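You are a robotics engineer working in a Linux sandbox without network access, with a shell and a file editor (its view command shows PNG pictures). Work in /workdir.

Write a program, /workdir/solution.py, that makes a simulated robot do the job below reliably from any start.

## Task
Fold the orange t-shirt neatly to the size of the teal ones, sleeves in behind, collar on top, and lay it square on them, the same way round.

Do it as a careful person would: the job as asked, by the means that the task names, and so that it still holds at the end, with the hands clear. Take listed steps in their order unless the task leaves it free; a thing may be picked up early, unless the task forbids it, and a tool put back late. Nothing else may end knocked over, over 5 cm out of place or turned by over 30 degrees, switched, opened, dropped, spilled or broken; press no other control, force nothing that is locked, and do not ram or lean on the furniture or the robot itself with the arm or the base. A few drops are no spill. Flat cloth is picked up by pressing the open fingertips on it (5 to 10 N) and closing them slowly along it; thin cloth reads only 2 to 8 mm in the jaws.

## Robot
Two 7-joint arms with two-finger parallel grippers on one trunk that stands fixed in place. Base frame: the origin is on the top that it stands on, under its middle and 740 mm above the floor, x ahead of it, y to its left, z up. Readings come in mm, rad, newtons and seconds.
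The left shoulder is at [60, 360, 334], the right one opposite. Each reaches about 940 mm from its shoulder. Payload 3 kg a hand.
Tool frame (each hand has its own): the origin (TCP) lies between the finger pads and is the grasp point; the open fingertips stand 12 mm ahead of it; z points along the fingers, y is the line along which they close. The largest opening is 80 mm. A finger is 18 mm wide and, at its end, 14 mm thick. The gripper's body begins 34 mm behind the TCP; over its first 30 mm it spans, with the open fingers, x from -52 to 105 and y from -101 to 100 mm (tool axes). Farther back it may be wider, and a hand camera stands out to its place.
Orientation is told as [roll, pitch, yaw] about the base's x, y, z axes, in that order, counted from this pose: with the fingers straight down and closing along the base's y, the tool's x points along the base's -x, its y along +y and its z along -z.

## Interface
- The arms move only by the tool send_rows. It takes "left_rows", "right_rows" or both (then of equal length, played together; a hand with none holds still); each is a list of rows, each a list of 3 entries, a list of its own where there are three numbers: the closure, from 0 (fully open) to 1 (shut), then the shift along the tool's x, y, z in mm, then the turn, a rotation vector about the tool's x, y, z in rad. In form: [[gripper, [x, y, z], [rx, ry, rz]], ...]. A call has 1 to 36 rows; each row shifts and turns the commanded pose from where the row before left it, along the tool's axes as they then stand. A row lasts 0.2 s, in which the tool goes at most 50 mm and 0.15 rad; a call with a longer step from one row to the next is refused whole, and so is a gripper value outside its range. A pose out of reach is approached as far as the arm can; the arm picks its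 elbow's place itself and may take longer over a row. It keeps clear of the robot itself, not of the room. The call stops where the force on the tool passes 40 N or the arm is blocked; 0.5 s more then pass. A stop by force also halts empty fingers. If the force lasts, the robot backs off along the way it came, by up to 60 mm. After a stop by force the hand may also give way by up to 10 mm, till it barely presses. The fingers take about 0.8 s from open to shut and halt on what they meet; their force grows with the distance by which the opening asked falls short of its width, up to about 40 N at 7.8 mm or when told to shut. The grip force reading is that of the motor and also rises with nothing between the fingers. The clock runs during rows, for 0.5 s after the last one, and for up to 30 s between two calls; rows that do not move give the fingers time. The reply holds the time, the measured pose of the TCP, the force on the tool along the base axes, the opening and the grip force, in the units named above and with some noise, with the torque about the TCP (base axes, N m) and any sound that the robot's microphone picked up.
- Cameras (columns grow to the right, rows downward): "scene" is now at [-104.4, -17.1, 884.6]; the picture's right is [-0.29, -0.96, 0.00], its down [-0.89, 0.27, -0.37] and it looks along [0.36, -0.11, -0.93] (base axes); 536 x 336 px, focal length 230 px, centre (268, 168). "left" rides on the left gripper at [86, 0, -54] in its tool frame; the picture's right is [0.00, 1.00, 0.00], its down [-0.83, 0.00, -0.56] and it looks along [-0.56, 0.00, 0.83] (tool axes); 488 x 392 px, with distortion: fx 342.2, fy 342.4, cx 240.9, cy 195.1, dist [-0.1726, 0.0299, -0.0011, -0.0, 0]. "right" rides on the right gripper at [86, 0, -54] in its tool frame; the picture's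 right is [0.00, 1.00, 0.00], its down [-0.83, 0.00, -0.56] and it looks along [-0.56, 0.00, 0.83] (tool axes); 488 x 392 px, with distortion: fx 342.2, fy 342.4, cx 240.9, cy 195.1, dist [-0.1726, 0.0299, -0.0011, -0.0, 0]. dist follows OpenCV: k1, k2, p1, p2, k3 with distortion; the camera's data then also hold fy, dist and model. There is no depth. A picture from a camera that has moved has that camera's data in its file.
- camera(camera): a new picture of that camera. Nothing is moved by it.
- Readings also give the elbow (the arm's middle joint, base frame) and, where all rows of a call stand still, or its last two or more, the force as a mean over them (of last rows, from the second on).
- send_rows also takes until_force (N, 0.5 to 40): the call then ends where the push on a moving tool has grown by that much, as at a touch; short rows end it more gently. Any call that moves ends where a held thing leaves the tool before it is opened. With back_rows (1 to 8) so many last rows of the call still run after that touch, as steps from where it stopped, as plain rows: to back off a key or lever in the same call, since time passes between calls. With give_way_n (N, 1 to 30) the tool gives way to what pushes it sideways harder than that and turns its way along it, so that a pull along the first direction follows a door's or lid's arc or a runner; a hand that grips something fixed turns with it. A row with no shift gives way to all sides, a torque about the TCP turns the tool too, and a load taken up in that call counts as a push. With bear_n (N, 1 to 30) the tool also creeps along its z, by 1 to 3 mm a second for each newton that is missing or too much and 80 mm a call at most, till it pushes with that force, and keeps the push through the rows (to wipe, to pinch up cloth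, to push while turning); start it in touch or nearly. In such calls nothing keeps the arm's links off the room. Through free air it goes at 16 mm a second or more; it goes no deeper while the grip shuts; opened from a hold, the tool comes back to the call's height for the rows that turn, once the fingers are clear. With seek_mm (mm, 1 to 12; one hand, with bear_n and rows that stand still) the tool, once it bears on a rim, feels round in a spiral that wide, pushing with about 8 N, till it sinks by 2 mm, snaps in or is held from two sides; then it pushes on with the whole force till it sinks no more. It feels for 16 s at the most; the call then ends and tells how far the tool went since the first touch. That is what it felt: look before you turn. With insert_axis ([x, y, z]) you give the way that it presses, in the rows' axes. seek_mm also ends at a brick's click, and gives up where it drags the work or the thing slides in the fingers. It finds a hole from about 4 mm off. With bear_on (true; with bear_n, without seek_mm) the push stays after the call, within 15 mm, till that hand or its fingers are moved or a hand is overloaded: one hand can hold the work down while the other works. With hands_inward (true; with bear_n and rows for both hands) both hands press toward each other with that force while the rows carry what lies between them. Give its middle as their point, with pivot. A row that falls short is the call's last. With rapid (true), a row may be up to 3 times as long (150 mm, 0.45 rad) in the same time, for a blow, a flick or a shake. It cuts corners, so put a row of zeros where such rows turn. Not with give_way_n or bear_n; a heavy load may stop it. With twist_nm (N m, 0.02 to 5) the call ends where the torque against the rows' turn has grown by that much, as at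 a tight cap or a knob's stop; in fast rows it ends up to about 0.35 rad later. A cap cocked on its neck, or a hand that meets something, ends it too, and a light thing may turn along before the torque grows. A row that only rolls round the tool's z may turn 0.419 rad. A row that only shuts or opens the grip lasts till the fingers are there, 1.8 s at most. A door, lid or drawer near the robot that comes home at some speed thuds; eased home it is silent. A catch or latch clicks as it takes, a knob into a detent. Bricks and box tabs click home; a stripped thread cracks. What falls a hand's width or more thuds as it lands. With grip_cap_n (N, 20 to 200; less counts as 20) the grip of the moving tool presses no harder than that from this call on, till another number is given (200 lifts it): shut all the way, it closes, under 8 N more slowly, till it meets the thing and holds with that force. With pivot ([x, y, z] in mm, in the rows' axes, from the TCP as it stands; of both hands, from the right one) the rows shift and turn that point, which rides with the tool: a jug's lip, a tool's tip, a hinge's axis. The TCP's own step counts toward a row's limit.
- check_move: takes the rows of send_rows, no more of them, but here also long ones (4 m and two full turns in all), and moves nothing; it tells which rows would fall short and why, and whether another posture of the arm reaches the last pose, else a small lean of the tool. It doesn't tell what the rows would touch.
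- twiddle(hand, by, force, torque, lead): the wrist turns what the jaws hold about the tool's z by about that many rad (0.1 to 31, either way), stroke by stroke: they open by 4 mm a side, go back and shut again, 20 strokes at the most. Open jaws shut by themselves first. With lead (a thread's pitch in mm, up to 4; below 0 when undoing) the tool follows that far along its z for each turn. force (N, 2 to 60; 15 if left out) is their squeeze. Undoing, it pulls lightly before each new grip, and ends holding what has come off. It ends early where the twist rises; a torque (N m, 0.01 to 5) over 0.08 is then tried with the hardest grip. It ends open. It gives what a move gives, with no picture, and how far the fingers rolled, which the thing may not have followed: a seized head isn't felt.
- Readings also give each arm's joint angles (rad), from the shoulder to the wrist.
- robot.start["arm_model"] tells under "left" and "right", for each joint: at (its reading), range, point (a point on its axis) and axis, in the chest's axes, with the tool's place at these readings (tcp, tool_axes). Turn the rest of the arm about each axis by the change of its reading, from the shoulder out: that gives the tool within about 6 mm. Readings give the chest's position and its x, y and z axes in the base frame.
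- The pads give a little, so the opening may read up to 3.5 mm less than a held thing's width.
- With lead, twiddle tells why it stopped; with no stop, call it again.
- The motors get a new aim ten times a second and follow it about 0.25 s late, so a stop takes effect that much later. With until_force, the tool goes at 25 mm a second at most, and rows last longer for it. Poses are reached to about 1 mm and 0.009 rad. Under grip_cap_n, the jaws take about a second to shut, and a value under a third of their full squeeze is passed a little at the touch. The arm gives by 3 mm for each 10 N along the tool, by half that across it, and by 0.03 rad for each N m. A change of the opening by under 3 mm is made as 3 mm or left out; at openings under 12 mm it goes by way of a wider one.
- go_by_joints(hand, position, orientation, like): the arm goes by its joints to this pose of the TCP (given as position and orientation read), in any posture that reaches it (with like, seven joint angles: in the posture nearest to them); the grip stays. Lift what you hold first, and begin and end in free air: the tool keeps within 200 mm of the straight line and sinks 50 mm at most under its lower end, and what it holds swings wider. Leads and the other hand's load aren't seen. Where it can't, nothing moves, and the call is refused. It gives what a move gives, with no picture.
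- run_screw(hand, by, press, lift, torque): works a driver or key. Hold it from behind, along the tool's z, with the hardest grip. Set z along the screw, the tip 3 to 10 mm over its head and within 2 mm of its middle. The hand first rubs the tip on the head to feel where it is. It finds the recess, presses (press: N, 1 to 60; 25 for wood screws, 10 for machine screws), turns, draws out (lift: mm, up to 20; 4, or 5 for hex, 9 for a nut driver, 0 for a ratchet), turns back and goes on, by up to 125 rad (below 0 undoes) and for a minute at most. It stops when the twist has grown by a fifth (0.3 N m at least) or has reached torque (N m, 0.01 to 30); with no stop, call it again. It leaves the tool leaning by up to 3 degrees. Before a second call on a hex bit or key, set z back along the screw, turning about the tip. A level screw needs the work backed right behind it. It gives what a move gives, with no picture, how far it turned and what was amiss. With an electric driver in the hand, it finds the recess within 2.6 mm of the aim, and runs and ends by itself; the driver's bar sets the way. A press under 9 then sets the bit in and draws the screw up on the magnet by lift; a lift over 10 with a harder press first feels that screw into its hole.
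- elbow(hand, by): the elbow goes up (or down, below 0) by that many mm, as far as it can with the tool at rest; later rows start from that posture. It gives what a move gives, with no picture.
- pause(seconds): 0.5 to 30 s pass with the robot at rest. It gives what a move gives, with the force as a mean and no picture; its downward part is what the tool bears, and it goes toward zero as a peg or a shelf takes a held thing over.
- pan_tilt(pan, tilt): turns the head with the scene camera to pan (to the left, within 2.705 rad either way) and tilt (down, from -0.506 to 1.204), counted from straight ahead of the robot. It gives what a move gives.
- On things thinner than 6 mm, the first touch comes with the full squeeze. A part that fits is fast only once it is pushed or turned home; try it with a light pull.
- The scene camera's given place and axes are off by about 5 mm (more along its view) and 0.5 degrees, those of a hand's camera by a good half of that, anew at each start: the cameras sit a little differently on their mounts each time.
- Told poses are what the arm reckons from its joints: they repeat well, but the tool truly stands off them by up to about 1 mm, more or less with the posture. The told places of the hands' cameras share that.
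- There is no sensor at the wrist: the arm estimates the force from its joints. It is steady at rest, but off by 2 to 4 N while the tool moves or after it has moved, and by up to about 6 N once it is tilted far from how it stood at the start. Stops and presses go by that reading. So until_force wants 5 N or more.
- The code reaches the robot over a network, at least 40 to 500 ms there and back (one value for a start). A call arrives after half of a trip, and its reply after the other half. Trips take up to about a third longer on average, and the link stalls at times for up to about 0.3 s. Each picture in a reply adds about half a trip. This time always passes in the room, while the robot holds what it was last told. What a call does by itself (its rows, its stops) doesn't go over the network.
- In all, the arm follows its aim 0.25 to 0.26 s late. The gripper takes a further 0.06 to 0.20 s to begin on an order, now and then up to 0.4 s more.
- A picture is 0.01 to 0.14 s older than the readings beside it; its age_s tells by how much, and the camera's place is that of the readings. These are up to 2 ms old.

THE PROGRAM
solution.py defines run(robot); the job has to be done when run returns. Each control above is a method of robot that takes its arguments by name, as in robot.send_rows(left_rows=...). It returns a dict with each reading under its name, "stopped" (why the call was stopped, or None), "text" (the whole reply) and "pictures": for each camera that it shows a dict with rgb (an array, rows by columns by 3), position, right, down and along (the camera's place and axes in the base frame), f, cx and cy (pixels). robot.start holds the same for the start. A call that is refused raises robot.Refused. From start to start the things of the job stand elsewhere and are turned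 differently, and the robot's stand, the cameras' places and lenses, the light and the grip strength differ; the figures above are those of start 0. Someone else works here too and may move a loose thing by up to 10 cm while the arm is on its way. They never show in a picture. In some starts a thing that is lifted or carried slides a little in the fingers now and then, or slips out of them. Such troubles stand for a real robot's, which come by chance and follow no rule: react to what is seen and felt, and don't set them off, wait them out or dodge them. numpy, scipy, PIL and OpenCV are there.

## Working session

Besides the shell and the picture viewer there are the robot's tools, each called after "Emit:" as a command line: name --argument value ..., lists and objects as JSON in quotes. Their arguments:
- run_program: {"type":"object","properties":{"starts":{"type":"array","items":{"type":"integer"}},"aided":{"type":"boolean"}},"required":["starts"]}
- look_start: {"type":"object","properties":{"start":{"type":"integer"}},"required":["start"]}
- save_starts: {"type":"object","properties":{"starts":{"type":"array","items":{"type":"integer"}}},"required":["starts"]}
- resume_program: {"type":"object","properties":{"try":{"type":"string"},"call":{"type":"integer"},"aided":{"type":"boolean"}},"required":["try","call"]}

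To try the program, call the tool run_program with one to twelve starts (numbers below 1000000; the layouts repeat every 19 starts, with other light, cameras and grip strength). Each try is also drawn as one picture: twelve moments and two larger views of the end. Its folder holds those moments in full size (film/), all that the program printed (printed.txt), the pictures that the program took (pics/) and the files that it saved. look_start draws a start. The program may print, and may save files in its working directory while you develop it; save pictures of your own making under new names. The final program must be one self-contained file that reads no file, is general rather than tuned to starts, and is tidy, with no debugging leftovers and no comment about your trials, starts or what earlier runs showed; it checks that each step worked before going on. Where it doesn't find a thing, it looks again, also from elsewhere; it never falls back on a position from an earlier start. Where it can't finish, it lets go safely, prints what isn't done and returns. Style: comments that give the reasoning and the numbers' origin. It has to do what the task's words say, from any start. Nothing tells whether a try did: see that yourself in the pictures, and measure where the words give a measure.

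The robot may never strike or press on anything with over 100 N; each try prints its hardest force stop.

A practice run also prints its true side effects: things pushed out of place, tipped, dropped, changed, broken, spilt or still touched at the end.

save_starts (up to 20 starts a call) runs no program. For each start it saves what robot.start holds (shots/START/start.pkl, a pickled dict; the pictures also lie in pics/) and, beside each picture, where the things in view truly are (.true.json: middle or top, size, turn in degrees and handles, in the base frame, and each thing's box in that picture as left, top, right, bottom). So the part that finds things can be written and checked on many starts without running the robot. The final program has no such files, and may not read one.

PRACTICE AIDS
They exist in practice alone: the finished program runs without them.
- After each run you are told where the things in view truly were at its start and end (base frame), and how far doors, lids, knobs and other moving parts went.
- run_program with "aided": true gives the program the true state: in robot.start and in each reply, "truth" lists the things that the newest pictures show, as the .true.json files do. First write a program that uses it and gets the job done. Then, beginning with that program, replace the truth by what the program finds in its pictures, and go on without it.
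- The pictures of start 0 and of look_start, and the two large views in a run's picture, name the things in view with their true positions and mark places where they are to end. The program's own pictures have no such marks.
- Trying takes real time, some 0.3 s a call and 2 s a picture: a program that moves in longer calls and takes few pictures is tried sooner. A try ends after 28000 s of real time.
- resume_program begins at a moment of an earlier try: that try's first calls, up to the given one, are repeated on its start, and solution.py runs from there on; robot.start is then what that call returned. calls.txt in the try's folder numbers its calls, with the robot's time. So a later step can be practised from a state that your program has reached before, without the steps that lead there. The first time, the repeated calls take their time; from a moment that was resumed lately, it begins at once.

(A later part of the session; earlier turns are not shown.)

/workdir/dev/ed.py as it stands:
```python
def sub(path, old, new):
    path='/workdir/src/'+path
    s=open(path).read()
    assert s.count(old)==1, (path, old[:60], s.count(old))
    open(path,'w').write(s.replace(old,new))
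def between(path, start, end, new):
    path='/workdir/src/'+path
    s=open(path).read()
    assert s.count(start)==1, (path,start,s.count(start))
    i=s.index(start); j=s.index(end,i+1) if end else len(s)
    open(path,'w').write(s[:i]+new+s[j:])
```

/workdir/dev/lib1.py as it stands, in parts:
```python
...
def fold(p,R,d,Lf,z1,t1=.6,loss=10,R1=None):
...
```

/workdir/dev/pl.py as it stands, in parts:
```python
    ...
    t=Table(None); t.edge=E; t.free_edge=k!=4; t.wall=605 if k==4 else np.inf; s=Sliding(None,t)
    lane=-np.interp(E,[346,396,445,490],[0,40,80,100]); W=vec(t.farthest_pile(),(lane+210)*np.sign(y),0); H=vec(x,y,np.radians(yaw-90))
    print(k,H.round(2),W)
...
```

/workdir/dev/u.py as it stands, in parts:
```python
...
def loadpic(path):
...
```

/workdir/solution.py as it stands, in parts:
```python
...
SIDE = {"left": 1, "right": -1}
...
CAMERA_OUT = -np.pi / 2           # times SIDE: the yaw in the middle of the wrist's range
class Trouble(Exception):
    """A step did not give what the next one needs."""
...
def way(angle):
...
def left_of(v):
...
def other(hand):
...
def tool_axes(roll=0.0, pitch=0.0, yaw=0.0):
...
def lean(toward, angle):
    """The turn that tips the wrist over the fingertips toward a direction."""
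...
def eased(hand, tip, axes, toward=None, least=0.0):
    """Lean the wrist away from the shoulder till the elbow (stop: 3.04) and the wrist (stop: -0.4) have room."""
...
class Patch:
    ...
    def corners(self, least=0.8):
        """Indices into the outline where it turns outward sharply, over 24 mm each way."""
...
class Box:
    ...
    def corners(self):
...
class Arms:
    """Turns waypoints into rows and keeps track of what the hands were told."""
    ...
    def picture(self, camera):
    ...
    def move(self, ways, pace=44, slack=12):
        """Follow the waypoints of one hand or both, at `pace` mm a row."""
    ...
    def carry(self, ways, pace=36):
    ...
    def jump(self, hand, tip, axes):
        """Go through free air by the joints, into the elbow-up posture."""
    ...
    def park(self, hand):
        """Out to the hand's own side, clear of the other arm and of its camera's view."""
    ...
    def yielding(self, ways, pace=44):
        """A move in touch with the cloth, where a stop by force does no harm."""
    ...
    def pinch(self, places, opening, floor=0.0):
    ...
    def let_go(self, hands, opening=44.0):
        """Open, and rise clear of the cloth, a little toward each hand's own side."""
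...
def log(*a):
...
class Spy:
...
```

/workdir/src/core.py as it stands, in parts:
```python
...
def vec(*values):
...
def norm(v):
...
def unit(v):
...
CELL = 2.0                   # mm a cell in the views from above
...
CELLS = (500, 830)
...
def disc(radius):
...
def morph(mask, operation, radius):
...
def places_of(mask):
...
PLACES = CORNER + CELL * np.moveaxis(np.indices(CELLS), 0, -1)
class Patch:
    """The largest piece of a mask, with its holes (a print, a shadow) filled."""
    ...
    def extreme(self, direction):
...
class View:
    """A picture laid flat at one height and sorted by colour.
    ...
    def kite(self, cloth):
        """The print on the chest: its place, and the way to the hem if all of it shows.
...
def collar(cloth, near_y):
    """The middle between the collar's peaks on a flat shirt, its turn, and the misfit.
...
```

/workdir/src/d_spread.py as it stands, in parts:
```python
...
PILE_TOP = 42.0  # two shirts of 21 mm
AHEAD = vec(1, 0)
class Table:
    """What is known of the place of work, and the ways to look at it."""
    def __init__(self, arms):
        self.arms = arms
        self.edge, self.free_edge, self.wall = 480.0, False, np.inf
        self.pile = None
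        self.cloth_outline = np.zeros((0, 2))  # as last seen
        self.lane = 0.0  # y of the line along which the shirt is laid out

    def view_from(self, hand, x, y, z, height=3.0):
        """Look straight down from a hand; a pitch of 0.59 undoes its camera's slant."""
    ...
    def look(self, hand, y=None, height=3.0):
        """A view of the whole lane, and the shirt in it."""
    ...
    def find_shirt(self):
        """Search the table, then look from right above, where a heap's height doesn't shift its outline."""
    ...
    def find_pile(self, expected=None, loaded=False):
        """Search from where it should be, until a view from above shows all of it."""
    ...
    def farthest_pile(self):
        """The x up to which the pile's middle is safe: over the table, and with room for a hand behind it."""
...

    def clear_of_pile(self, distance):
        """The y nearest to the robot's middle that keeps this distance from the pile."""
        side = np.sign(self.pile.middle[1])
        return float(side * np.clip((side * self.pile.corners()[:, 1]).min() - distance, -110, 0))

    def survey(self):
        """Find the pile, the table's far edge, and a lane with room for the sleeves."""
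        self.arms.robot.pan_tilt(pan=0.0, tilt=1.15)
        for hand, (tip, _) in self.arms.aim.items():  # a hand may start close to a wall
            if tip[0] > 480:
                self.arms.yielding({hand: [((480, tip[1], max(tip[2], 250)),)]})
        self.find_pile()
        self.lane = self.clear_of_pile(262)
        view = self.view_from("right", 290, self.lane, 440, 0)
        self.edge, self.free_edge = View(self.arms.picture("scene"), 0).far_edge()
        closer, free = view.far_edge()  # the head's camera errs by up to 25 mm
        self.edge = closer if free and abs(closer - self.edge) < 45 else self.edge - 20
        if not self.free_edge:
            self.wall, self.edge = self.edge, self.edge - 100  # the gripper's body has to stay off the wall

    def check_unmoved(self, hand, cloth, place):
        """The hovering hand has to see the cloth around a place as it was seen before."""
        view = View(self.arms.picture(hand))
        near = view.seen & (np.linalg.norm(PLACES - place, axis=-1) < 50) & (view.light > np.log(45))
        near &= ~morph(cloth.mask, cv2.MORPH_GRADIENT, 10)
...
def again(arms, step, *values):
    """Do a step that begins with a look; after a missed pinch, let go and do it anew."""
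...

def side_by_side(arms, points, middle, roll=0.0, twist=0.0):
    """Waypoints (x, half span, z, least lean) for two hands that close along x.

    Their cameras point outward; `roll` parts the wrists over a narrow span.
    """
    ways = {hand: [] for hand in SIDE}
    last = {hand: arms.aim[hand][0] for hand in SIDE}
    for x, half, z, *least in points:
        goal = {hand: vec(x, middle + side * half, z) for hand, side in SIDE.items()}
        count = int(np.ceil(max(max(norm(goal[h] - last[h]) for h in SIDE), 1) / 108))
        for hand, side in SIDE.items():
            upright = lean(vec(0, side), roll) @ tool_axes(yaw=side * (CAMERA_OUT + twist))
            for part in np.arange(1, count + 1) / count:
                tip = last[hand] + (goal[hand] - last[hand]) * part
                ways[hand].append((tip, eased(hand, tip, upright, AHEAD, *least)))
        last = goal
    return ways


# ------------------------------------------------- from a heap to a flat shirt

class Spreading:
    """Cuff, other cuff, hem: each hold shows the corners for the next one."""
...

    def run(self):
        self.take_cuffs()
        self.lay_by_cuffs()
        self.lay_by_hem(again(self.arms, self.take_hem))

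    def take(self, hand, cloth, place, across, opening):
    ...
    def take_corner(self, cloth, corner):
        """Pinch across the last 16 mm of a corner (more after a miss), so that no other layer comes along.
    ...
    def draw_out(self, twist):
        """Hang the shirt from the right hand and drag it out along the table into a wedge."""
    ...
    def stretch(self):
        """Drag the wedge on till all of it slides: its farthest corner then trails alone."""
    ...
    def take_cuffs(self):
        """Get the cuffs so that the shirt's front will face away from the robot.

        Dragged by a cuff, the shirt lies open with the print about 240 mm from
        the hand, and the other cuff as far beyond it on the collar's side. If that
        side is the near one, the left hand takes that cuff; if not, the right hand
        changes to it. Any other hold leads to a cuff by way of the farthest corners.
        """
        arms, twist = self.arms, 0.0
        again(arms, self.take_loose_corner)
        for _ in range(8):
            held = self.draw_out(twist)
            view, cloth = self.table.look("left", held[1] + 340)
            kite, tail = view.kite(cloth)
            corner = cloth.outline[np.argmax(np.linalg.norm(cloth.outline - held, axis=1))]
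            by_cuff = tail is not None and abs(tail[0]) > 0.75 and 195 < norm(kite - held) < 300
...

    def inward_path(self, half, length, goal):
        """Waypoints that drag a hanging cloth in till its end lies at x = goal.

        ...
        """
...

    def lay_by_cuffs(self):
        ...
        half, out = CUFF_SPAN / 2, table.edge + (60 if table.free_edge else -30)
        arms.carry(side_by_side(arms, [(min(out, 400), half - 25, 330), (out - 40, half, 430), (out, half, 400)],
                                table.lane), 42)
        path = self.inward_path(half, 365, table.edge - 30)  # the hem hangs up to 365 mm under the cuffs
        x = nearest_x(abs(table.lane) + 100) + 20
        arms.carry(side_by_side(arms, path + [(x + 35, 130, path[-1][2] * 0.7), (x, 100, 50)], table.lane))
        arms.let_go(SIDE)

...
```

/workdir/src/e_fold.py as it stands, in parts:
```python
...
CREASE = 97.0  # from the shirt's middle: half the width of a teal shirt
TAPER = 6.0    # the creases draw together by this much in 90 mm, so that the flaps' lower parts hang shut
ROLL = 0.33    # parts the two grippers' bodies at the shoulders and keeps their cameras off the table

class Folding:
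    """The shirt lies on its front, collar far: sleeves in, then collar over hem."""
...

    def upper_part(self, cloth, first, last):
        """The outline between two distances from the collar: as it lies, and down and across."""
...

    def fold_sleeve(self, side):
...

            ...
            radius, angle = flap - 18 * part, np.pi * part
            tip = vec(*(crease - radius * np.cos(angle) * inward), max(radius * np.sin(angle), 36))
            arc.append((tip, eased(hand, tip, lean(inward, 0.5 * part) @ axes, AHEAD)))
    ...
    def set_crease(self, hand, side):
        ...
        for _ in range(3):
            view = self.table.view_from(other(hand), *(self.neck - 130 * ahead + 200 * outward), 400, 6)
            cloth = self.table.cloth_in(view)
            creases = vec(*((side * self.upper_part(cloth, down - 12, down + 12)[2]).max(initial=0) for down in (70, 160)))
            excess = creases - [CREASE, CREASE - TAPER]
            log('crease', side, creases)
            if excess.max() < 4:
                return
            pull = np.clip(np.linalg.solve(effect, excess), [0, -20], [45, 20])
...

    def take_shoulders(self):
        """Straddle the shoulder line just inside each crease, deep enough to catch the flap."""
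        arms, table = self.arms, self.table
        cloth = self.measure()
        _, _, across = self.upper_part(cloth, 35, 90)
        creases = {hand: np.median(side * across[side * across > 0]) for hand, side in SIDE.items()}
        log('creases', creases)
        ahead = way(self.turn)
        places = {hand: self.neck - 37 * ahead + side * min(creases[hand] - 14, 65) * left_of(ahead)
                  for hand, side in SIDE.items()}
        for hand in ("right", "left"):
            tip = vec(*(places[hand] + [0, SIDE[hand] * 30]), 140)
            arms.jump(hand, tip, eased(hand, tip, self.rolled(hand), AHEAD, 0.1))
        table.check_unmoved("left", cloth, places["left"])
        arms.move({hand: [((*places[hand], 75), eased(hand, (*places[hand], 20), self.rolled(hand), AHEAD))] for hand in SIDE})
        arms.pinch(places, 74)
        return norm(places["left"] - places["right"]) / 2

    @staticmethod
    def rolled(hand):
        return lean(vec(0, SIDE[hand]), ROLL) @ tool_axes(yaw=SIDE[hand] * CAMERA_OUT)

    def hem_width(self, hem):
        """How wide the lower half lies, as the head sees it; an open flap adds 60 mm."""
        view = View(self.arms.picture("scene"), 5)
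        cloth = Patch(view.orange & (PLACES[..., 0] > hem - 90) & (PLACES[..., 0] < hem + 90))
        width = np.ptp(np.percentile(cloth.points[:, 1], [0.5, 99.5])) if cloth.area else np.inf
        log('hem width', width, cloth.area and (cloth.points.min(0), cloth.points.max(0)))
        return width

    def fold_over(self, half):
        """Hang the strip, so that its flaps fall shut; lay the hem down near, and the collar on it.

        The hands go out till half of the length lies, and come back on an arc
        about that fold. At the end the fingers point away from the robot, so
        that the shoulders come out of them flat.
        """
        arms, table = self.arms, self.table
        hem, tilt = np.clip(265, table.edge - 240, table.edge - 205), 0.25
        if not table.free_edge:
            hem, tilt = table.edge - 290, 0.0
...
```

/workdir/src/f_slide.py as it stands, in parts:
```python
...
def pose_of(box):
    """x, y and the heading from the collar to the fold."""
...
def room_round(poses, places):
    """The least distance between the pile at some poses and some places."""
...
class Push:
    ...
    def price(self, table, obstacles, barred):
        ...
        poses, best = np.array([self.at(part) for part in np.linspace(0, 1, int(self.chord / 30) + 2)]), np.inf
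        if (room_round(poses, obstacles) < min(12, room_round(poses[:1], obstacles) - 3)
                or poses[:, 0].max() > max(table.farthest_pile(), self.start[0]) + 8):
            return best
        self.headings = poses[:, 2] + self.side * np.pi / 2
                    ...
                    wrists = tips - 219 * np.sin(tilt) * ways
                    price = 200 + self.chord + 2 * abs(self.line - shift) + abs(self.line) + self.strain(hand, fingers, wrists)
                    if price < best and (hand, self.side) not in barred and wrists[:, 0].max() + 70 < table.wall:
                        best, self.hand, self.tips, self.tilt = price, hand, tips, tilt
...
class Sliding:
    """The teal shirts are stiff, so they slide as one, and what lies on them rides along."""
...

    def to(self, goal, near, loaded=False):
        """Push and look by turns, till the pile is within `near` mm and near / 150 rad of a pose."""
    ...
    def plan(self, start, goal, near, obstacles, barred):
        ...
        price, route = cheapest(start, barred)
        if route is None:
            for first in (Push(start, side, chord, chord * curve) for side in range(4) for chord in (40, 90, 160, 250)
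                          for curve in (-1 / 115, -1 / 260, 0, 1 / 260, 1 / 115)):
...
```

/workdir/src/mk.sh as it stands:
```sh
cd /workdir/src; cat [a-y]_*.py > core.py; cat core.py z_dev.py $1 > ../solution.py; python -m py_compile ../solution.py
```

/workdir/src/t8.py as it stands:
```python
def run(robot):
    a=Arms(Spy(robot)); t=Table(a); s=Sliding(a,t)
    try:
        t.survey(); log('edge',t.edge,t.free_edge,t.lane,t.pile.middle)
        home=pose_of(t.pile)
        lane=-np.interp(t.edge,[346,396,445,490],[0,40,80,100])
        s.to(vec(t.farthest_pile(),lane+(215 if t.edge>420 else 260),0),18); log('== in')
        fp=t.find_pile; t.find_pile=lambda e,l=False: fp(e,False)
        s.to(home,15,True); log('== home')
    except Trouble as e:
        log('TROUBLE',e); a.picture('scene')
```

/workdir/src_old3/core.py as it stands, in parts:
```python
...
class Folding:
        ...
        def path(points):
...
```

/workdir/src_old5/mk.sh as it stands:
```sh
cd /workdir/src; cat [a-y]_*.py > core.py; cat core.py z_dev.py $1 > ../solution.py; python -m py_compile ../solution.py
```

View /tmp/m0.png

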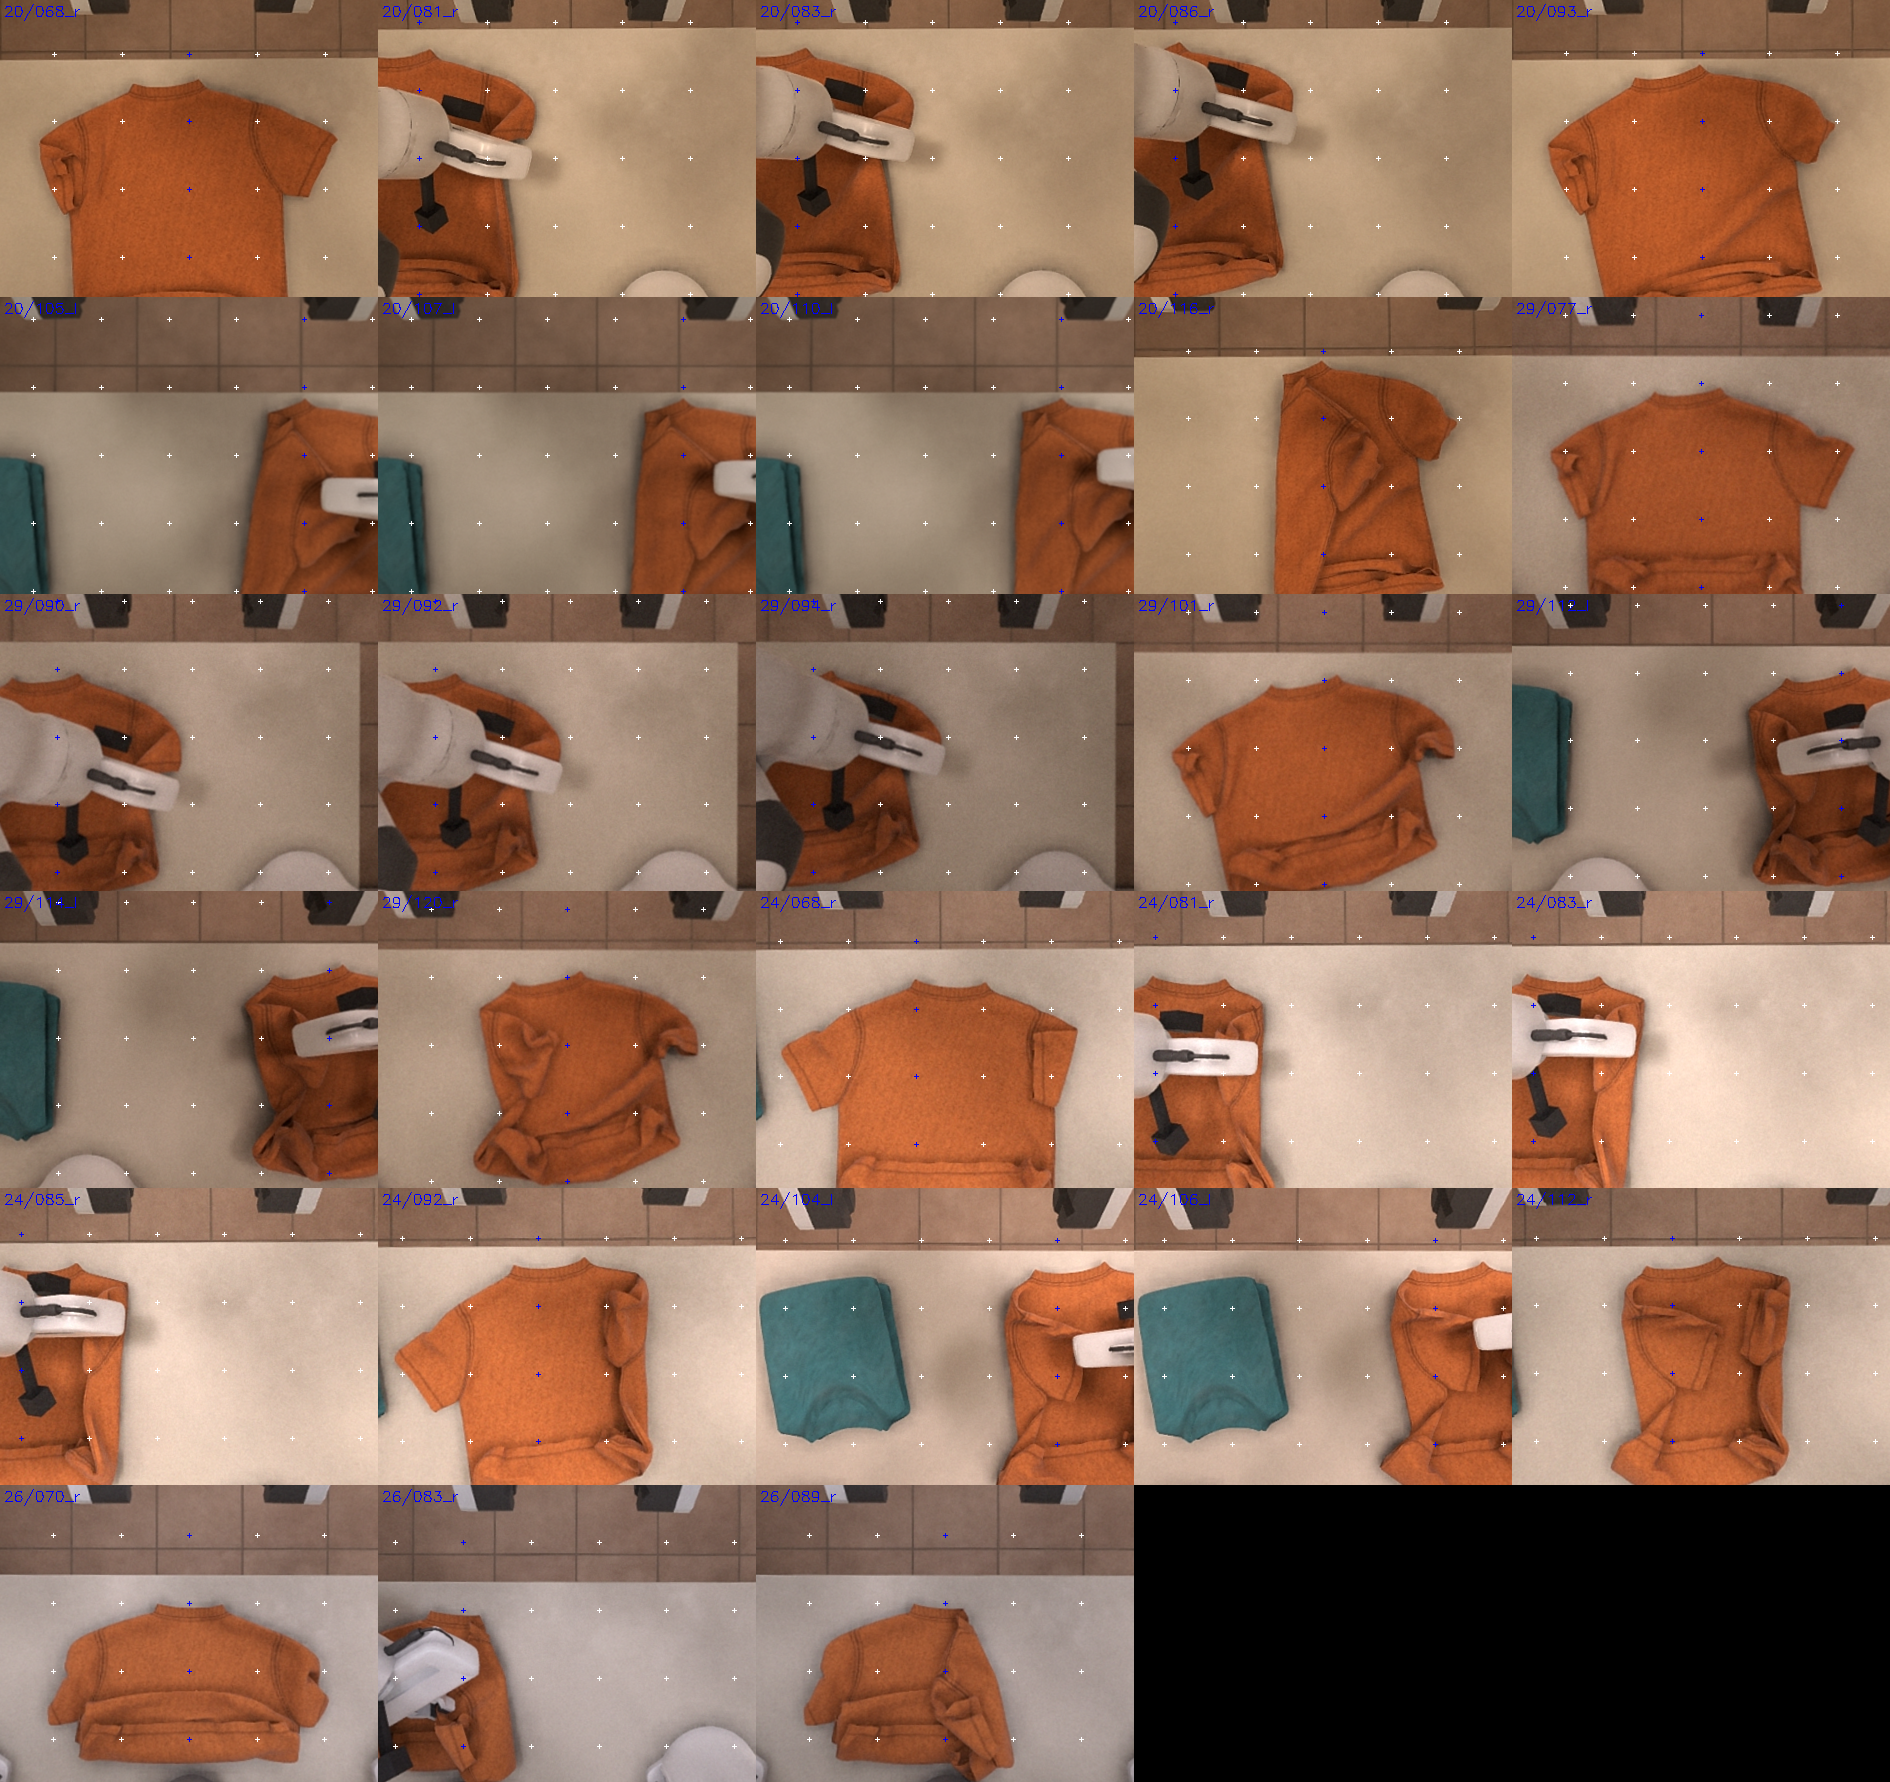

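```bash
cd /workdir/src; python - <<'EOF'
import sys; sys.path.insert(0,'/workdir/dev')
from ed import *
# ---- seeing
between('b_see.py','    def kite(self, cloth):','    def far_edge','''    def kite(self, cloth):
        """The print on the chest: its place, and the way to the hem if its tail shows.

        The kite's two blue panes have about 900 mm2; its thin white tail
        runs from 45 to 75 mm below their middle.
        """
        hull = np.zeros(CELLS, np.uint8)
        cv2.fillConvexPoly(hull, cv2.convexHull(np.argwhere(cloth.mask)[:, ::-1].astype(np.int32)), 1)
        blue = places_of(morph(self.blue & (hull > 0), cv2.MORPH_OPEN, 2))
        if len(blue) < 25:
            return None, None
        middle = blue.mean(0)
        distance = np.linalg.norm(PLACES - middle, axis=-1)
        pale = cv2.morphologyEx(-self.warmth, cv2.MORPH_TOPHAT, disc(6)) > 0.2
        tail = places_of(pale & morph(cloth.mask, cv2.MORPH_ERODE, 4) & (distance > 44) & (distance < 85))
        return middle, unit(tail.mean(0) - middle) if len(tail) > 8 else None

''')
between('b_see.py','def collar(cloth, near_y):',None,'''def collar(cloth, near_y):
    """The middle between the collar's peaks on a flat shirt, its turn, and the misfit.

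    The profile is the flat shirt's: peaks 52 mm from the middle, the neck 13 mm
    and the shoulder seams, 125 mm out, 38 mm below them.
    """
    far = np.where(cloth.mask, PLACES[..., 0], -999).max(0)
    across = np.arange(-84.0, 85.0, CELL)
    profile = -np.interp(abs(across), [0, 20, 38, 51, 62, 125], [13, 12, 7, 0, 12, 38])
    fits = []
    for y in np.arange(near_y - 30, near_y + 31, CELL):
        seen = np.interp(y + across, PLACES[0, :, 1], far) - profile
        for slope in np.arange(-0.24, 0.25, 0.02):
            x = np.median(seen - slope * across)
            fits.append((np.minimum(abs(seen - slope * across - x), 25).mean(), x, y, slope))
    misfit, x, y, slope = min(fits)
    return vec(x, y), -np.arctan(slope), misfit

''')
EOF
sh mk.sh t8.py; cat > /tmp/k.py <<'EOF'
import sys,glob; sys.path.insert(0,'/workdir/src'); sys.path.insert(0,'/workdir/dev')
from core import *
from u import loadpic
def cl(v): return Patch(v.orange & (PLACES[...,0]>-120))
for s,n in [(20,30),(21,30),(21,37),(22,31),(22,38),(24,30),(25,31),(25,38),(26,32),(27,32),(27,39),(29,31),(29,38),(30,30),(32,32),(32,39),(35,30),(35,37),(37,32),(37,39)]:
    v=View(loadpic(f'/workdir/runs/058_start{s}/pics/{n:03d}_left.png')); c=cl(v); k,t=v.kite(c)
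    print(s,n,k if k is None else k.round(),t if t is None else t.round(2), None if t is None else (c.extreme(vec(-0.8*np.sign(t[0]),1)).round(), round(norm(c.extreme(vec(-0.8*np.sign(t[0]),1))-k))))
for s,ns in [(20,(68,93)),(29,(77,101)),(24,(68,92,112)),(26,(70,)),(21,(74,94,111)),(37,(130,149,167)),(27,(77,97,116)),(30,(67,88,106))]:
    y=None
    for n in ns:
        v=View(loadpic(f'/workdir/runs/058_start{s}/pics/{n:03d}_right.png')); c=cl(v)
        if y is None: y=c.points[c.points[:,0]>c.points[:,0].max()-200,1].mean(); print('prior',round(y))
        nk,t,m=collar(c,y); y=nk[1]; print(s,n,nk.round(),round(t,2),round(m,1))
EOF
python /tmp/k.py; grep -H "^pic right" ../runs/058_start{20,29,24,26}/log.txt | tail -22 | cut -c1-170
```

```text
20 30 [328. -69.] [0.96 0.29] (array([256., 159.]), 239)
21 30 [312. -77.] [0.91 0.41] (array([283., 137.]), 216)
21 37 [328. -79.] [0.96 0.29] (array([272., 141.]), 227)
22 31 [277. -69.] [0.76 0.65] (array([240., 119.]), 192)
22 38 [350. -65.] [0.97 0.22] (array([290., 159.]), 232)
24 30 [ 310. -116.] [0.91 0.41] (array([213.,  86.]), 224)
25 31 [274. -70.] [0.9  0.44] (array([220., 117.]), 195)
25 38 None None None
26 32 [290. -73.] [0.89 0.45] (array([166., 137.]), 244)
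27 32 [321. -66.] [0.98 0.17] (array([274., 137.]), 208)
27 39 [356. -70.] [0.99 0.17] (array([292., 173.]), 251)
29 31 [300. -74.] [0.91 0.41] (array([264., 137.]), 214)
29 38 [326. -74.] [0.95 0.32] (array([258., 140.]), 224)
30 30 [356. -67.] [0.95 0.33] (array([259., 137.]), 226)
32 32 [323. -69.] [0.92 0.38] (array([264., 141.]), 219)
32 39 [409. -64.] None None
35 30 [324. -75.] [0.93 0.36] (array([296., 136.]), 213)
35 37 [373. -62.] [ 0.11 -0.99] (array([326., 169.]), 236)
37 32 [310. -67.] [0.91 0.4 ] (array([266., 147.]), 219)
37 39 [358. -71.] [ 1.   -0.05] (array([294., 169.]), 248)
prior 12
20 68 [462.  36.] 0.08 3.2
20 93 [477.  50.] 0.2 3.2
prior 5
29 77 [392.  23.] 0.08 2.6
29 101 [400.  31.] 0.16 1.9
prior -30
24 68 [441. -52.] -0.04 1.7
24 92 [467. -22.] 0.12 2.0
24 112 [466. -18.] 0.12 1.5
prior 1
26 70 [300.   1.] -0.02 4.6
prior 4
21 74 [450.  -6.] 0.02 0.8
21 94 [450.  -8.] 0.02 1.1
21 111 [450.  -6.] 0.02 1.1
prior 15
37 130 [383.   3.] 0.04 0.6
37 149 [383.   3.] 0.04 0.8
37 167 [383.   5.] 0.06 1.1
prior 21
27 77 [457.  15.] 0.02 0.7
27 97 [457.  15.] 0.02 0.6
27 116 [457.  17.] 0.02 0.6
prior 3
30 67 [465.  -7.] -0.02 2.2
30 88 [464.  -7.] -0.02 1.7
30 106 [464.  -7.] -0.02 1.4
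../runs/058_start24/log.txt:pic right [[263, 24, 3], [206, 0, 2], [184, 70, 1], [243, -113, 2]] [161.0, -25.0, 2.0] 0.22 65.0
../runs/058_start24/log.txt:pic right [[263, 24, 3], [206, 0, 2], [184, 70, 1], [243, -113, 2]] [161.0, -25.0, 2.0] 0.22 65.0
../runs/058_start24/log.txt:pic right [[263, 24, 3], [206, 0, 2], [184, 70, 1], [243, -113, 2]] [161.0, -25.0, 2.0] 0.22 65.0
../runs/058_start24/log.txt:pic right [[403, -149, 2], [382, 164, 9], [121, 46, 1], [134, -156, 10]] [184.0, -29.0, 3.0] 0.55 55.0
../runs/058_start24/log.txt:pic right [[176, -158, 23], [185, 89, 10], [355, 187, 3], [371, -180, 15]] [438.0, -49.0, 2.0] 0.73 48.0
../runs/058_start24/log.txt:pic right [[184, -135, 25], [185, 88, 10], [355, 187, 3], [372, -99, 24]] [438.0, -49.0, 2.0] 0.63 60.0
../runs/058_start24/log.txt:pic right [[184, -99, 19], [185, 87, 10], [355, 188, 3], [391, -100, 24]] [441.0, -44.0, 2.0] 0.61 78.0
../runs/058_start24/log.txt:pic right [[203, -100, 15], [187, 82, 10], [349, 196, 3], [411, -101, 24]] [452.0, -30.0, 2.0] 0.62 77.0
../runs/058_start24/log.txt:pic right [[221, -103, 15], [190, 77, 10], [343, 202, 3], [427, -105, 16]] [462.0, -16.0, 2.0] 0.63 69.0
../runs/058_start24/log.txt:pic right [[221, -103, 15], [190, 77, 10], [343, 202, 3], [427, -105, 16]] [462.0, -16.0, 2.0] 0.63 69.0
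../runs/058_start24/log.txt:pic right [[222, -104, 16], [213, 44, 21], [376, -68, 20], [430, -128, 11]] [461.0, -16.0, 2.0] 0.48 68.0
../runs/058_start24/log.txt:pic right [[274, -106, 16], [266, 14, 11], [303, 6, 7], [405, -166, 1]] [302.0, 8.0, 29.0] 0.31 51.0
../runs/058_start26/log.txt:pic right [[185, 100, 3], [127, 79, 2], [108, 150, 1], [159, -36, 2]] [81.0, 56.0, 2.0] 0.22 65.0
../runs/058_start26/log.txt:pic right [[185, 100, 3], [127, 79, 2], [108, 150, 1], [159, -36, 2]] [81.0, 56.0, 2.0] 0.22 65.0
../runs/058_start26/log.txt:pic right [[185, 100, 3], [127, 79, 2], [108, 150, 1], [159, -36, 2]] [81.0, 56.0, 2.0] 0.22 65.0
../runs/058_start26/log.txt:pic right [[185, 100, 3], [127, 79, 2], [108, 150, 1], [159, -36, 2]] [81.0, 56.0, 2.0] 0.22 65.0
../runs/058_start26/log.txt:pic right [[185, 100, 3], [127, 79, 2], [108, 150, 1], [159, -36, 2]] [81.0, 56.0, 2.0] 0.22 65.0
../runs/058_start26/log.txt:pic right [[185, 100, 3], [127, 79, 2], [108, 150, 1], [159, -36, 2]] [81.0, 56.0, 2.0] 0.22 65.0
../runs/058_start26/log.txt:pic right [[355, -147, 0], [356, 170, 0], [135, 131, 44], [149, -96, 71]] [159.0, 14.0, 6.0] 0.53 71.0
../runs/058_start26/log.txt:pic right [[136, -128, 46], [136, 139, 32], [180, 159, 1], [162, -189, 1]] [296.0, 3.0, 2.0] 0.49 62.0
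../runs/058_start26/log.txt:pic right [[89, 3, 31], [135, 137, 33], [180, 159, 1], [153, -16, 65]] [295.0, 0.0, 2.0] 0.35 93.0
../runs/058_start26/log.txt:pic right [[95, -6, 31], [135, 137, 33], [180, 159, 1], [172, -33, 42]] [295.0, 0.0, 2.0] 0.37 88.0
```

```bash
cd /workdir/src; python - <<'EOF'
import sys; sys.path.insert(0,'/workdir/dev')
from ed import *
between('d_spread.py',"        arms, twist = self.arms, 0.0\n","    def inward_path",'''        arms, twist, drags = self.arms, -0.25, 0
        again(arms, self.take_loose_corner)
        for _ in range(12):
            held, drags = self.draw_out(twist), drags + 1
            view, cloth = self.table.look("left", held[1] + 340)
            kite, tail = view.kite(cloth)
            by_cuff = tail is not None and abs(tail[0]) > 0.7 and 195 < norm(kite - held) < 300
            if by_cuff:
                corner = cloth.extreme(vec(-0.8 * np.sign(tail[0]), 1))
                by_cuff = norm(corner - kite) > 185  # or the sleeve has rolled under
            log('wedge', kite, tail, by_cuff and corner, twist)
            if by_cuff and tail[0] > 0:
                inward = cloth.inward(corner, 35)
                try:
                    return self.take("left", cloth, corner + 15 * inward, inward, 34)
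                except Missed:
                    arms.let_go(["left"])
                    arms.park("left")
                    continue
            arms.park("left")
            if not by_cuff and drags < 3 and (kite is None or 195 < norm(kite - held) < 300):
                # Turn the print to the top, or toward the wedge's middle, and drag again.
                if kite is not None:
                    twist += 0.5 * np.sign(kite[0] - cloth.middle[0])
                elif drags == 1:
                    twist = -2.6
                else:
                    drags = 3
                if drags < 3:
                    continue
            twist, drags = -0.25, 0
            if not by_cuff:
                cloth, corner = self.stretch()
            arms.let_go(["right"])
            try:
                self.take_corner(cloth, corner)
            except Missed:
                arms.let_go(["right"])
                again(arms, self.take_loose_corner)
        raise Trouble("no second sleeve shows")

''')
between('d_spread.py',"def side_by_side(","# ------------------------------------------------- from a heap",'''def side_by_side(arms, points, origin, turn=0.0, rolls=(0.0, 0.0), twist=0.0):
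    """Waypoints (along, half span, height, least lean) for two hands that close along a line.

    The line starts at `origin` and heads by `turn`. The cameras point outward;
    `rolls` part the left and the right wrist over a narrow span.
    """
    ways, ahead = {hand: [] for hand in SIDE}, way(turn)
    last = {hand: arms.aim[hand][0] for hand in SIDE}
    for along, half, height, *least in points:
        goal = {hand: vec(*(along * ahead + side * half * left_of(ahead)), height) + origin for hand, side in SIDE.items()}
        count = int(np.ceil(max(max(norm(goal[h] - last[h]) for h in SIDE), 1) / 108))
        for (hand, side), roll in zip(SIDE.items(), rolls):
            upright = lean(side * left_of(ahead), roll) @ tool_axes(yaw=turn + side * (CAMERA_OUT + twist))
            for part in np.arange(1, count + 1) / count:
                tip = last[hand] + (goal[hand] - last[hand]) * part
                ways[hand].append((tip, eased(hand, tip, upright, ahead, *least)))
        last = goal
    return ways


''')
s=open('d_spread.py').read()
s=s.replace("""(out, half, 400)],
                                table.lane), 42)""","""(out, half, 400)],
                                (0, table.lane, 0)), 42)""").replace("], table.lane)","], (0, table.lane, 0))")
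open('d_spread.py','w').write(s)
sub('d_spread.py','''        self.lane = self.clear_of_pile(262)
        view = self.view_from("right", 290, self.lane, 440, 0)''','''        view = self.view_from("right", 290, 0, 440, 0)''')
sub('d_spread.py','''has to stay off the wall
''','''has to stay off the wall
        # Both hands work best before the robot's middle, so the lane leaves that to the pile,
        # as far as the table is deep enough for an arm to work right before its own shoulder.
        self.side = 1 if self.pile.middle[1] > 0 else -1
        self.lane = -self.side * float(np.interp(self.edge, [350, 400, 450, 490], [0, 40, 80, 100]))
''')
between('d_spread.py',"    def clear_of_pile","    def survey",'')
sub('d_spread.py',"        self.lane = 0.0  # y","        self.side = 1    # of the pile: left or right\n        self.lane = 0.0  # y")

between('e_fold.py',"    def run(self):","    def upper_part",'''    def fold_sleeves(self):
        for side in (-1, 1):
            again(self.arms, self.fold_sleeve, side)
        cloth = self.measure()
        self.table.cloth_outline = cloth.outline
        _, _, across = self.upper_part(cloth, 45, 170)
        log('strip', across.min(), across.max())
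        if abs(across).max() > CREASE + 22:
            raise Trouble("a sleeve has fallen back out")

    def measure(self):
        view, cloth = self.table.look("right")
        upper = cloth.points[cloth.points[:, 0] > cloth.points[:, 0].max() - 200]
        self.neck, self.turn, misfit = collar(cloth, upper[:, 1].mean() if self.neck is None else self.neck[1])
        log('collar', self.neck, self.turn, misfit, view.kite(cloth))
        if view.kite(cloth)[0] is not None:
            raise Trouble("the shirt does not lie on its front")
        if misfit > 7:
            raise Trouble("the collar does not lie flat")
        return cloth

''')
sub('e_fold.py',"max(radius * np.sin(angle), 36))","max(radius * np.sin(angle), min(0.45 * flap, 36)))")
sub('e_fold.py',"+ 200 * outward), 400, 6)","+ 280 * outward), 400, 6)")
sub('e_fold.py','''            excess = creases - [CREASE, CREASE - TAPER]
''','''            excess = creases - [CREASE, CREASE - TAPER]
            if creases.min() < 70:  # the gripper hides one of them
                excess[:] = excess.max()
''')
between('e_fold.py',"    def take_shoulders",None,'''    def take_shoulders(self):
        """Straddle the shoulder line just inside each crease, deep enough to catch the flap.

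        Rolled, the camera of the hand beside the pile would dip onto it. So that hand
        pinches upright, and rises a little before it makes room for the other.
        """
        arms, table = self.arms, self.table
        cloth = self.measure()
        ahead, first = way(self.turn), "left" if table.side > 0 else "right"
        second, outward = other(first), table.side * left_of(way(self.turn))
        places = {hand: self.neck - 37 * ahead + side * SPAN / 2 * left_of(ahead) for hand, side in SIDE.items()}

        def rolled(hand, tip, roll):
            axes = lean(SIDE[hand] * left_of(ahead), roll) @ tool_axes(yaw=self.turn + SIDE[hand] * CAMERA_OUT)
            return tip, eased(hand, tip, axes, AHEAD)

        for hand, tip, roll in ((second, (*(places[second] - 90 * outward), 140), ROLL), (first, (*places[first], 130), 0)):
            if not arms.jump(hand, *rolled(hand, tip, roll)):
                raise Trouble("the %s hand can't reach the shoulder" % hand)
        table.check_unmoved(first, cloth, places[first])
        arms.move({first: [((*places[first], 75), rolled(first, (*places[first], 20), 0)[1])]})
        arms.pinch({first: places[first]}, 74)
        arms.carry({first: [((*places[first], 22),), rolled(first, (*(places[first] - 3 * outward), 36), ROLL)]}, 15)
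        arms.move({second: [((*places[second], 75), rolled(second, (*places[second], 20), ROLL)[1])]})
        arms.pinch({second: places[second]}, 74)

    def lower_half(self, origin, turn):
        """Where the hem lies and how wide, as the head sees it; an open flap adds 60 mm."""
        view = View(self.arms.picture("scene"), PILE_TOP + 4)
        along = (PLACES - origin[:2]) @ way(turn)
        cloth = Patch(view.orange & (along > -90) & (along < 100))
        if not cloth.area:
            raise Trouble("the hem does not lie on the pile")
        offsets = cloth.points - origin[:2]
        sides = np.percentile(offsets @ left_of(way(turn)), [0.5, 99.5])
        log('lower half', np.percentile(offsets @ way(turn), 1), sides)
        return np.ptp(sides)

    def fold_over(self):
        """Hang the strip, so that its flaps fall shut; lay its hem half on the pile, and the collar on that.

        The hem is set down a little short and drawn up over the pile's edge, which
        flattens it and sets its place. Then the hands come back on an arc about the fold.
        """
        arms, table = self.arms, self.table
        turn, half = pose_of(table.pile)[2], SPAN / 2
        origin = vec(*(table.pile.middle - table.pile.length / 2 * way(turn)), PILE_TOP)
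        x = arms.aim["left"][0][0]
        arms.carry(side_by_side(arms, [(x - 5, half, 70), (x - 30, half, 270), (max(x - 80, origin[0]), half, 500)],
                                (0, self.neck[1], 0), 0.0, (ROLL, ROLL)))

        def follow(pace, points, more=0.0, twist=0.0):
            rolls = ROLL + more + table.side * vec(-0.13, 0.13)  # the wrist nearer to its shoulder needs the room
            arms.carry(side_by_side(arms, [(x, half, z, least) for x, z, least in points], origin, turn, rolls, twist), pace)

        for n, cupped in enumerate(((0.0, 0.0), (0.2, 0.3), (0.2, 0.5))):
            follow(30, [(150, 330, 0.25)] * (n > 0) + [(0, 458, 0.25), (-15, 450, 0.25), (-15, 445, 0.25), (-15, 440, 0.25)], *cupped)
            arms.picture("scene")
            follow(30, [(0, 400, 0.25), (65, 345, 0.25), (200, 235, 0.25)], *cupped)
            follow(24, [(DRAWN, 155, 0.25)])
            if self.lower_half(origin, turn) < 215:
                break
        follow(30, [(240, 180, 0.25), (185, 160, 0.35), (125, 105, 0.35)])
        follow(24, [(80, 65, 0.2), (50, 42, 0.0), (32, 26, -0.2)])
        arms.picture("scene")
        back = -vec(*way(turn), 0)
        arms.yielding({hand: [(None, None, 24.0)] for hand in SIDE})
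        arms.yielding({hand: [(arms.aim[hand][0] + 40 * back - [0, 0, 10],)] for hand in SIDE}, 12)
        clear = {hand: arms.aim[hand][0] + [0, side * 25, 110] for hand, side in SIDE.items()}
        arms.move({hand: [(tip - [0, 0, 60],), (tip, eased(hand, tip, arms.aim[hand][1], AHEAD))] for hand, tip in clear.items()}, slack=60)

    def faults(self):
        """How the folded shirt differs from the pile under it, in mm at each of its four edges."""
        pile = self.table.pile
        view = self.table.view_from("right", *pile.middle, 400, PILE_TOP + 6)
        cloth = Patch(view.orange)
        offsets = cloth.points - pile.middle
        edges = [np.percentile(offsets @ d, 99.5) - size / 2 for d, size in
                 ((pile.top, pile.length), (-pile.top, pile.length), (pile.side, pile.width), (-pile.side, pile.width))]
        log('edges', np.round(edges), view.kite(cloth))
        return edges
''')
sub('e_fold.py','ROLL = 0.33 ','SPAN = 130.0   # between the hands at the shoulders\nDRAWN = 330.0\nROLL = 0.33 ')
sub('f_slide.py','''                or poses[:, 0].max() > max(table.farthest_pile(), self.start[0]) + 8):''','''                or poses[:, 0].max() > max(table.farthest_pile(), self.start[0]) + 8
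                or abs(poses[:, 1]).max() > max(abs(table.home[1]), 360) + 70):''')
sub('f_slide.py',"and wrists[:, 0].max() + 70 < table.wall:","and -150 < wrists[:, 0].min() and wrists[:, 0].max() + 70 < table.wall:")
sub('f_slide.py',"        if route is None:\n            for first","        if price > 1200:\n            for first")
sub('f_slide.py','''    def to(self, goal''','''    def out_of_lane(self):
        """Give the flat shirt room: its sleeves reach 250 mm from the lane's middle."""
        table = self.table
        lack = 262 - (table.side * (table.pile.corners()[:, 1] - table.lane)).min()
        if lack > 0:
            pose = pose_of(table.pile)
            table.cloth_outline = table.find_shirt()[1].outline
            self.to(vec(max(pose[0], table.farthest_pile() - 40), pose[1] + table.side * (lack + 30), pose[2]), 30)

    def beside(self, neck):
        """Bring the pile, its collar toward the robot, as near to the strip as that lets it."""
        table = self.table
        goal = vec(table.farthest_pile(), neck[1] + table.side * 210, 0)
        while room_round(goal + [[0, 0, 0], [-110, 0, 0]], table.cloth_outline) < 20:
            goal[1] += table.side * 4
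        self.to(goal, 16)

    def to(self, goal''')
sub('d_spread.py',"        self.find_pile()\n        view","        self.find_pile()\n        self.home = pose_of(self.pile)\n        view")
sub('d_spread.py',"        self.pile = None\n","        self.pile = self.home = None\n")
EOF
cat > t1.py <<'EOF'
def run(robot):
    a=Arms(Spy(robot)); t=Table(a); s=Sliding(a,t); f=Folding(a,t)
    try:
        t.survey(); log('edge',t.edge,t.free_edge,t.lane,t.pile.middle)
        s.out_of_lane()
        Spreading(a,t).run(); log('== flat')
        f.fold_sleeves(); log('== sleeves')
        s.beside(f.neck); log('== beside')
        again(a,f.take_shoulders); f.fold_over(); f.faults(); log('== folded')
        s.to(t.home,10,True); log('== home'); a.picture('left')
    except Trouble as e:
        log('TROUBLE',e); a.picture('scene')
EOF
sh mk.sh t1.py; sed -i 's/lane=-np.interp/t.home=vec(x,y,0); lane=-np.interp/' ../dev/pl.py; python ../dev/pl.py 3,7,8,12,13,14,15 | cut -c1-230; grep -n "lane" d_spread.py | head -40; python -m pyflakes ../solution.py 2>/dev/null
```

```text
3 [282.   493.    -0.52] [434. 110.   0.]
    route 1311 [('left', 0, 0.45, 160, [420.56, 413.0, -0.52]), ('left', 3, 0.45, 81, [408.62, 333.23, 0.23]), ('left', 3, 0.45, 225, [434.0, 110.0, -0.0])]
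    route 929 [('left', 1, 0.45, 342, [434.0, 452.27, 0.0]), ('left', 2, 0.45, 157, [282.0, 493.0, -0.52])]
7 [ 1.35e+02  5.70e+02 -4.90e-01] [284. 210.   0.]
     there is no way to slide the pile
    route 1080 [('right', 1, 0.45, 323, [284.0, 532.85, 0.0]), ('left', 2, 0.45, 154, [135.0, 570.0, -0.49])]
8 [ 2.76e+02  4.72e+02 -1.40e-01] [428. 110.   0.]
    route 1232 [('left', 3, 0.45, 40, [277.37, 432.02, 0.21]), ('left', 3, 0.45, 316, [295.78, 116.07, -0.09]), ('right', 0, 0.45, 132, [428.0, 110.0, -0.0])]
    route 911 [('left', 1, 0.45, 364, [400.75, 472.65, 0.15]), ('left', 2, 0.45, 125, [276.0, 472.0, -0.14])]
12 [215.  160.   -0.4] [337.         167.55102041   0.        ]
    route 1226 [('right', 1, 0.45, 90, [263.91, 235.55, -0.75]), ('left', 1, 0.45, 185, [318.27, 412.82, 0.15]), ('left', 3, 0.45, 246, [337.0, 167.55, 0.0])]
    route 597 [('left', 3, 0.3, 32, [337.0, 135.18, 0.0]), ('left', 2, 0.45, 124, [215.0, 160.0, -0.4])]
13 [ 3.00e+02  4.84e+02 -3.80e-01] [425.         111.33333333   0.        ]
    route 1333 [('left', 3, 0.45, 90, [300.66, 394.0, 0.4]), ('left', 3, 0.45, 274, [327.66, 121.17, -0.2]), ('right', 0, 0.45, 98, [425.0, 111.33, 0.0])]
    route 902 [('left', 1, 0.45, 348, [425.0, 459.7, 0.0]), ('left', 2, 0.45, 127, [300.0, 484.0, -0.38])]
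14 [ 8.10e+01  5.86e+02 -3.30e-01] [334. 170.   0.]
    route 1373 [('left', 0, 0.3, 263, [339.82, 538.47, -0.03]), ('left', 3, 0.3, 369, [334.0, 170.0, -0.0])]
    route 1108 [('left', 1, 0.45, 374, [334.0, 543.66, 0.0]), ('left', 2, 0.45, 257, [81.0, 586.0, -0.33])]
15 [ 1.67e+02  5.44e+02 -1.40e-01] [334. 170.   0.]
    route 1505 [('left', 0, 0.45, 90, [256.12, 531.47, -0.14]), ('left', 3, 0.45, 95, [271.35, 437.34, 0.46]), ('left', 3, 0.45, 275, [334.0, 170.0, 0.0])]
     there is no way to slide the pile
    2.3s
19:        self.lane = 0.0  # y of the line along which the shirt is laid out
39:        """A view of the whole lane, and the shirt in it."""
40:        view = self.view_from(hand, max(self.edge - 175, 215), self.lane if y is None else y, 440, height)
104:        """Find the pile, the table's far edge, and a lane with room for the sleeves."""
117:        # Both hands work best before the robot's middle, so the lane leaves that to the pile,
120:        self.lane = -self.side * float(np.interp(self.edge, [350, 400, 450, 490], [0, 40, 80, 100]))
211:        x, lane = min(table.edge - 140, 330), max(table.lane, -70)
212:        start, end = vec(x, lane + 120, 500), vec(340, lane - 300, 60)
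213:        top = vec(max(x, 300), lane + 70, 570)  # from a cuff to the far hem corner is 535 mm
285:        near = max(nearest_x(abs(table.lane) + half) + 30, 185)
297:                                (0, table.lane, 0)), 42)
299:        x = nearest_x(abs(table.lane) + 100) + 20
300:        arms.carry(side_by_side(arms, path + [(x + 35, 130, path[-1][2] * 0.7), (x, 100, 50)], (0, table.lane, 0)))
329:        arms.carry(side_by_side(arms, [(x, half, 120), (x, half, 510), (out, half, 500)], (0, table.lane, 0)), 42)
333:        x = nearest_x(abs(table.lane) + 120) + 10
334:        arms.carry(side_by_side(arms, path + [(x, 120, height_for(goal - x, length)), (x, 120, 55)], (0, table.lane, 0)))
```

```bash
cd /workdir/src; python - <<'EOF'
import sys; sys.path.insert(0,'/workdir/dev')
from ed import *
sub('f_slide.py',"min(12, room_round(poses[:1], obstacles) - 3)","min(12, room_round(np.array([self.start, table.home]), obstacles) - 3)")
sub('f_slide.py',"+ abs(self.line) + self.strain","+ self.line ** 2 / 20 + self.strain")
EOF
sed -i 's/t.home=vec(x,y,0)/t.home=vec(x,y,np.radians(yaw-90))/' ../dev/pl.py; sh mk.sh t1.py;  python ../dev/pl.py 3,8,13,15 | cut -c1-230
```

```text
3 [282.   493.    -0.52] [434. 110.   0.]
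    route 1337 [('left', 0, 0.45, 160, [420.56, 413.0, -0.52]), ('left', 3, 0.3, 314, [350.94, 106.83, 0.08]), ('right', 0, 0.45, 83, [434.0, 110.0, -0.0])]
    route 942 [('left', 1, 0.45, 342, [434.0, 452.27, 0.0]), ('left', 2, 0.45, 157, [282.0, 493.0, -0.52])]
8 [ 2.76e+02  4.72e+02 -1.40e-01] [428. 110.   0.]
    route 1239 [('left', 3, 0.3, 363, [250.69, 110.0, 0.0]), ('right', 0, 0.45, 177, [428.0, 110.0, 0.0])]
    route 907 [('left', 1, 0.45, 351, [428.0, 461.37, 0.0]), ('left', 2, 0.45, 152, [276.0, 472.0, -0.14])]
13 [ 3.00e+02  4.84e+02 -3.80e-01] [425.         111.33333333   0.        ]
    route 1350 [('left', 3, 0.45, 90, [281.16, 395.99, -0.04]), ('left', 3, 0.3, 282, [270.5, 114.26, -0.04]), ('right', 0, 0.45, 155, [425.0, 111.33, 0.0])]
    route 911 [('left', 1, 0.45, 348, [425.0, 459.7, 0.0]), ('left', 2, 0.45, 127, [300.0, 484.0, -0.38])]
15 [ 1.67e+02  5.44e+02 -1.40e-01] [334. 170.   0.]
    route 1534 [('left', 0, 0.45, 90, [256.12, 531.47, -0.14]), ('left', 3, 0.45, 95, [271.35, 437.34, 0.46]), ('left', 3, 0.45, 275, [334.0, 170.0, 0.0])]
    route 952 [('left', 1, 0.45, 362, [334.0, 532.32, 0.0]), ('left', 2, 0.45, 167, [167.0, 544.0, -0.14])]
```

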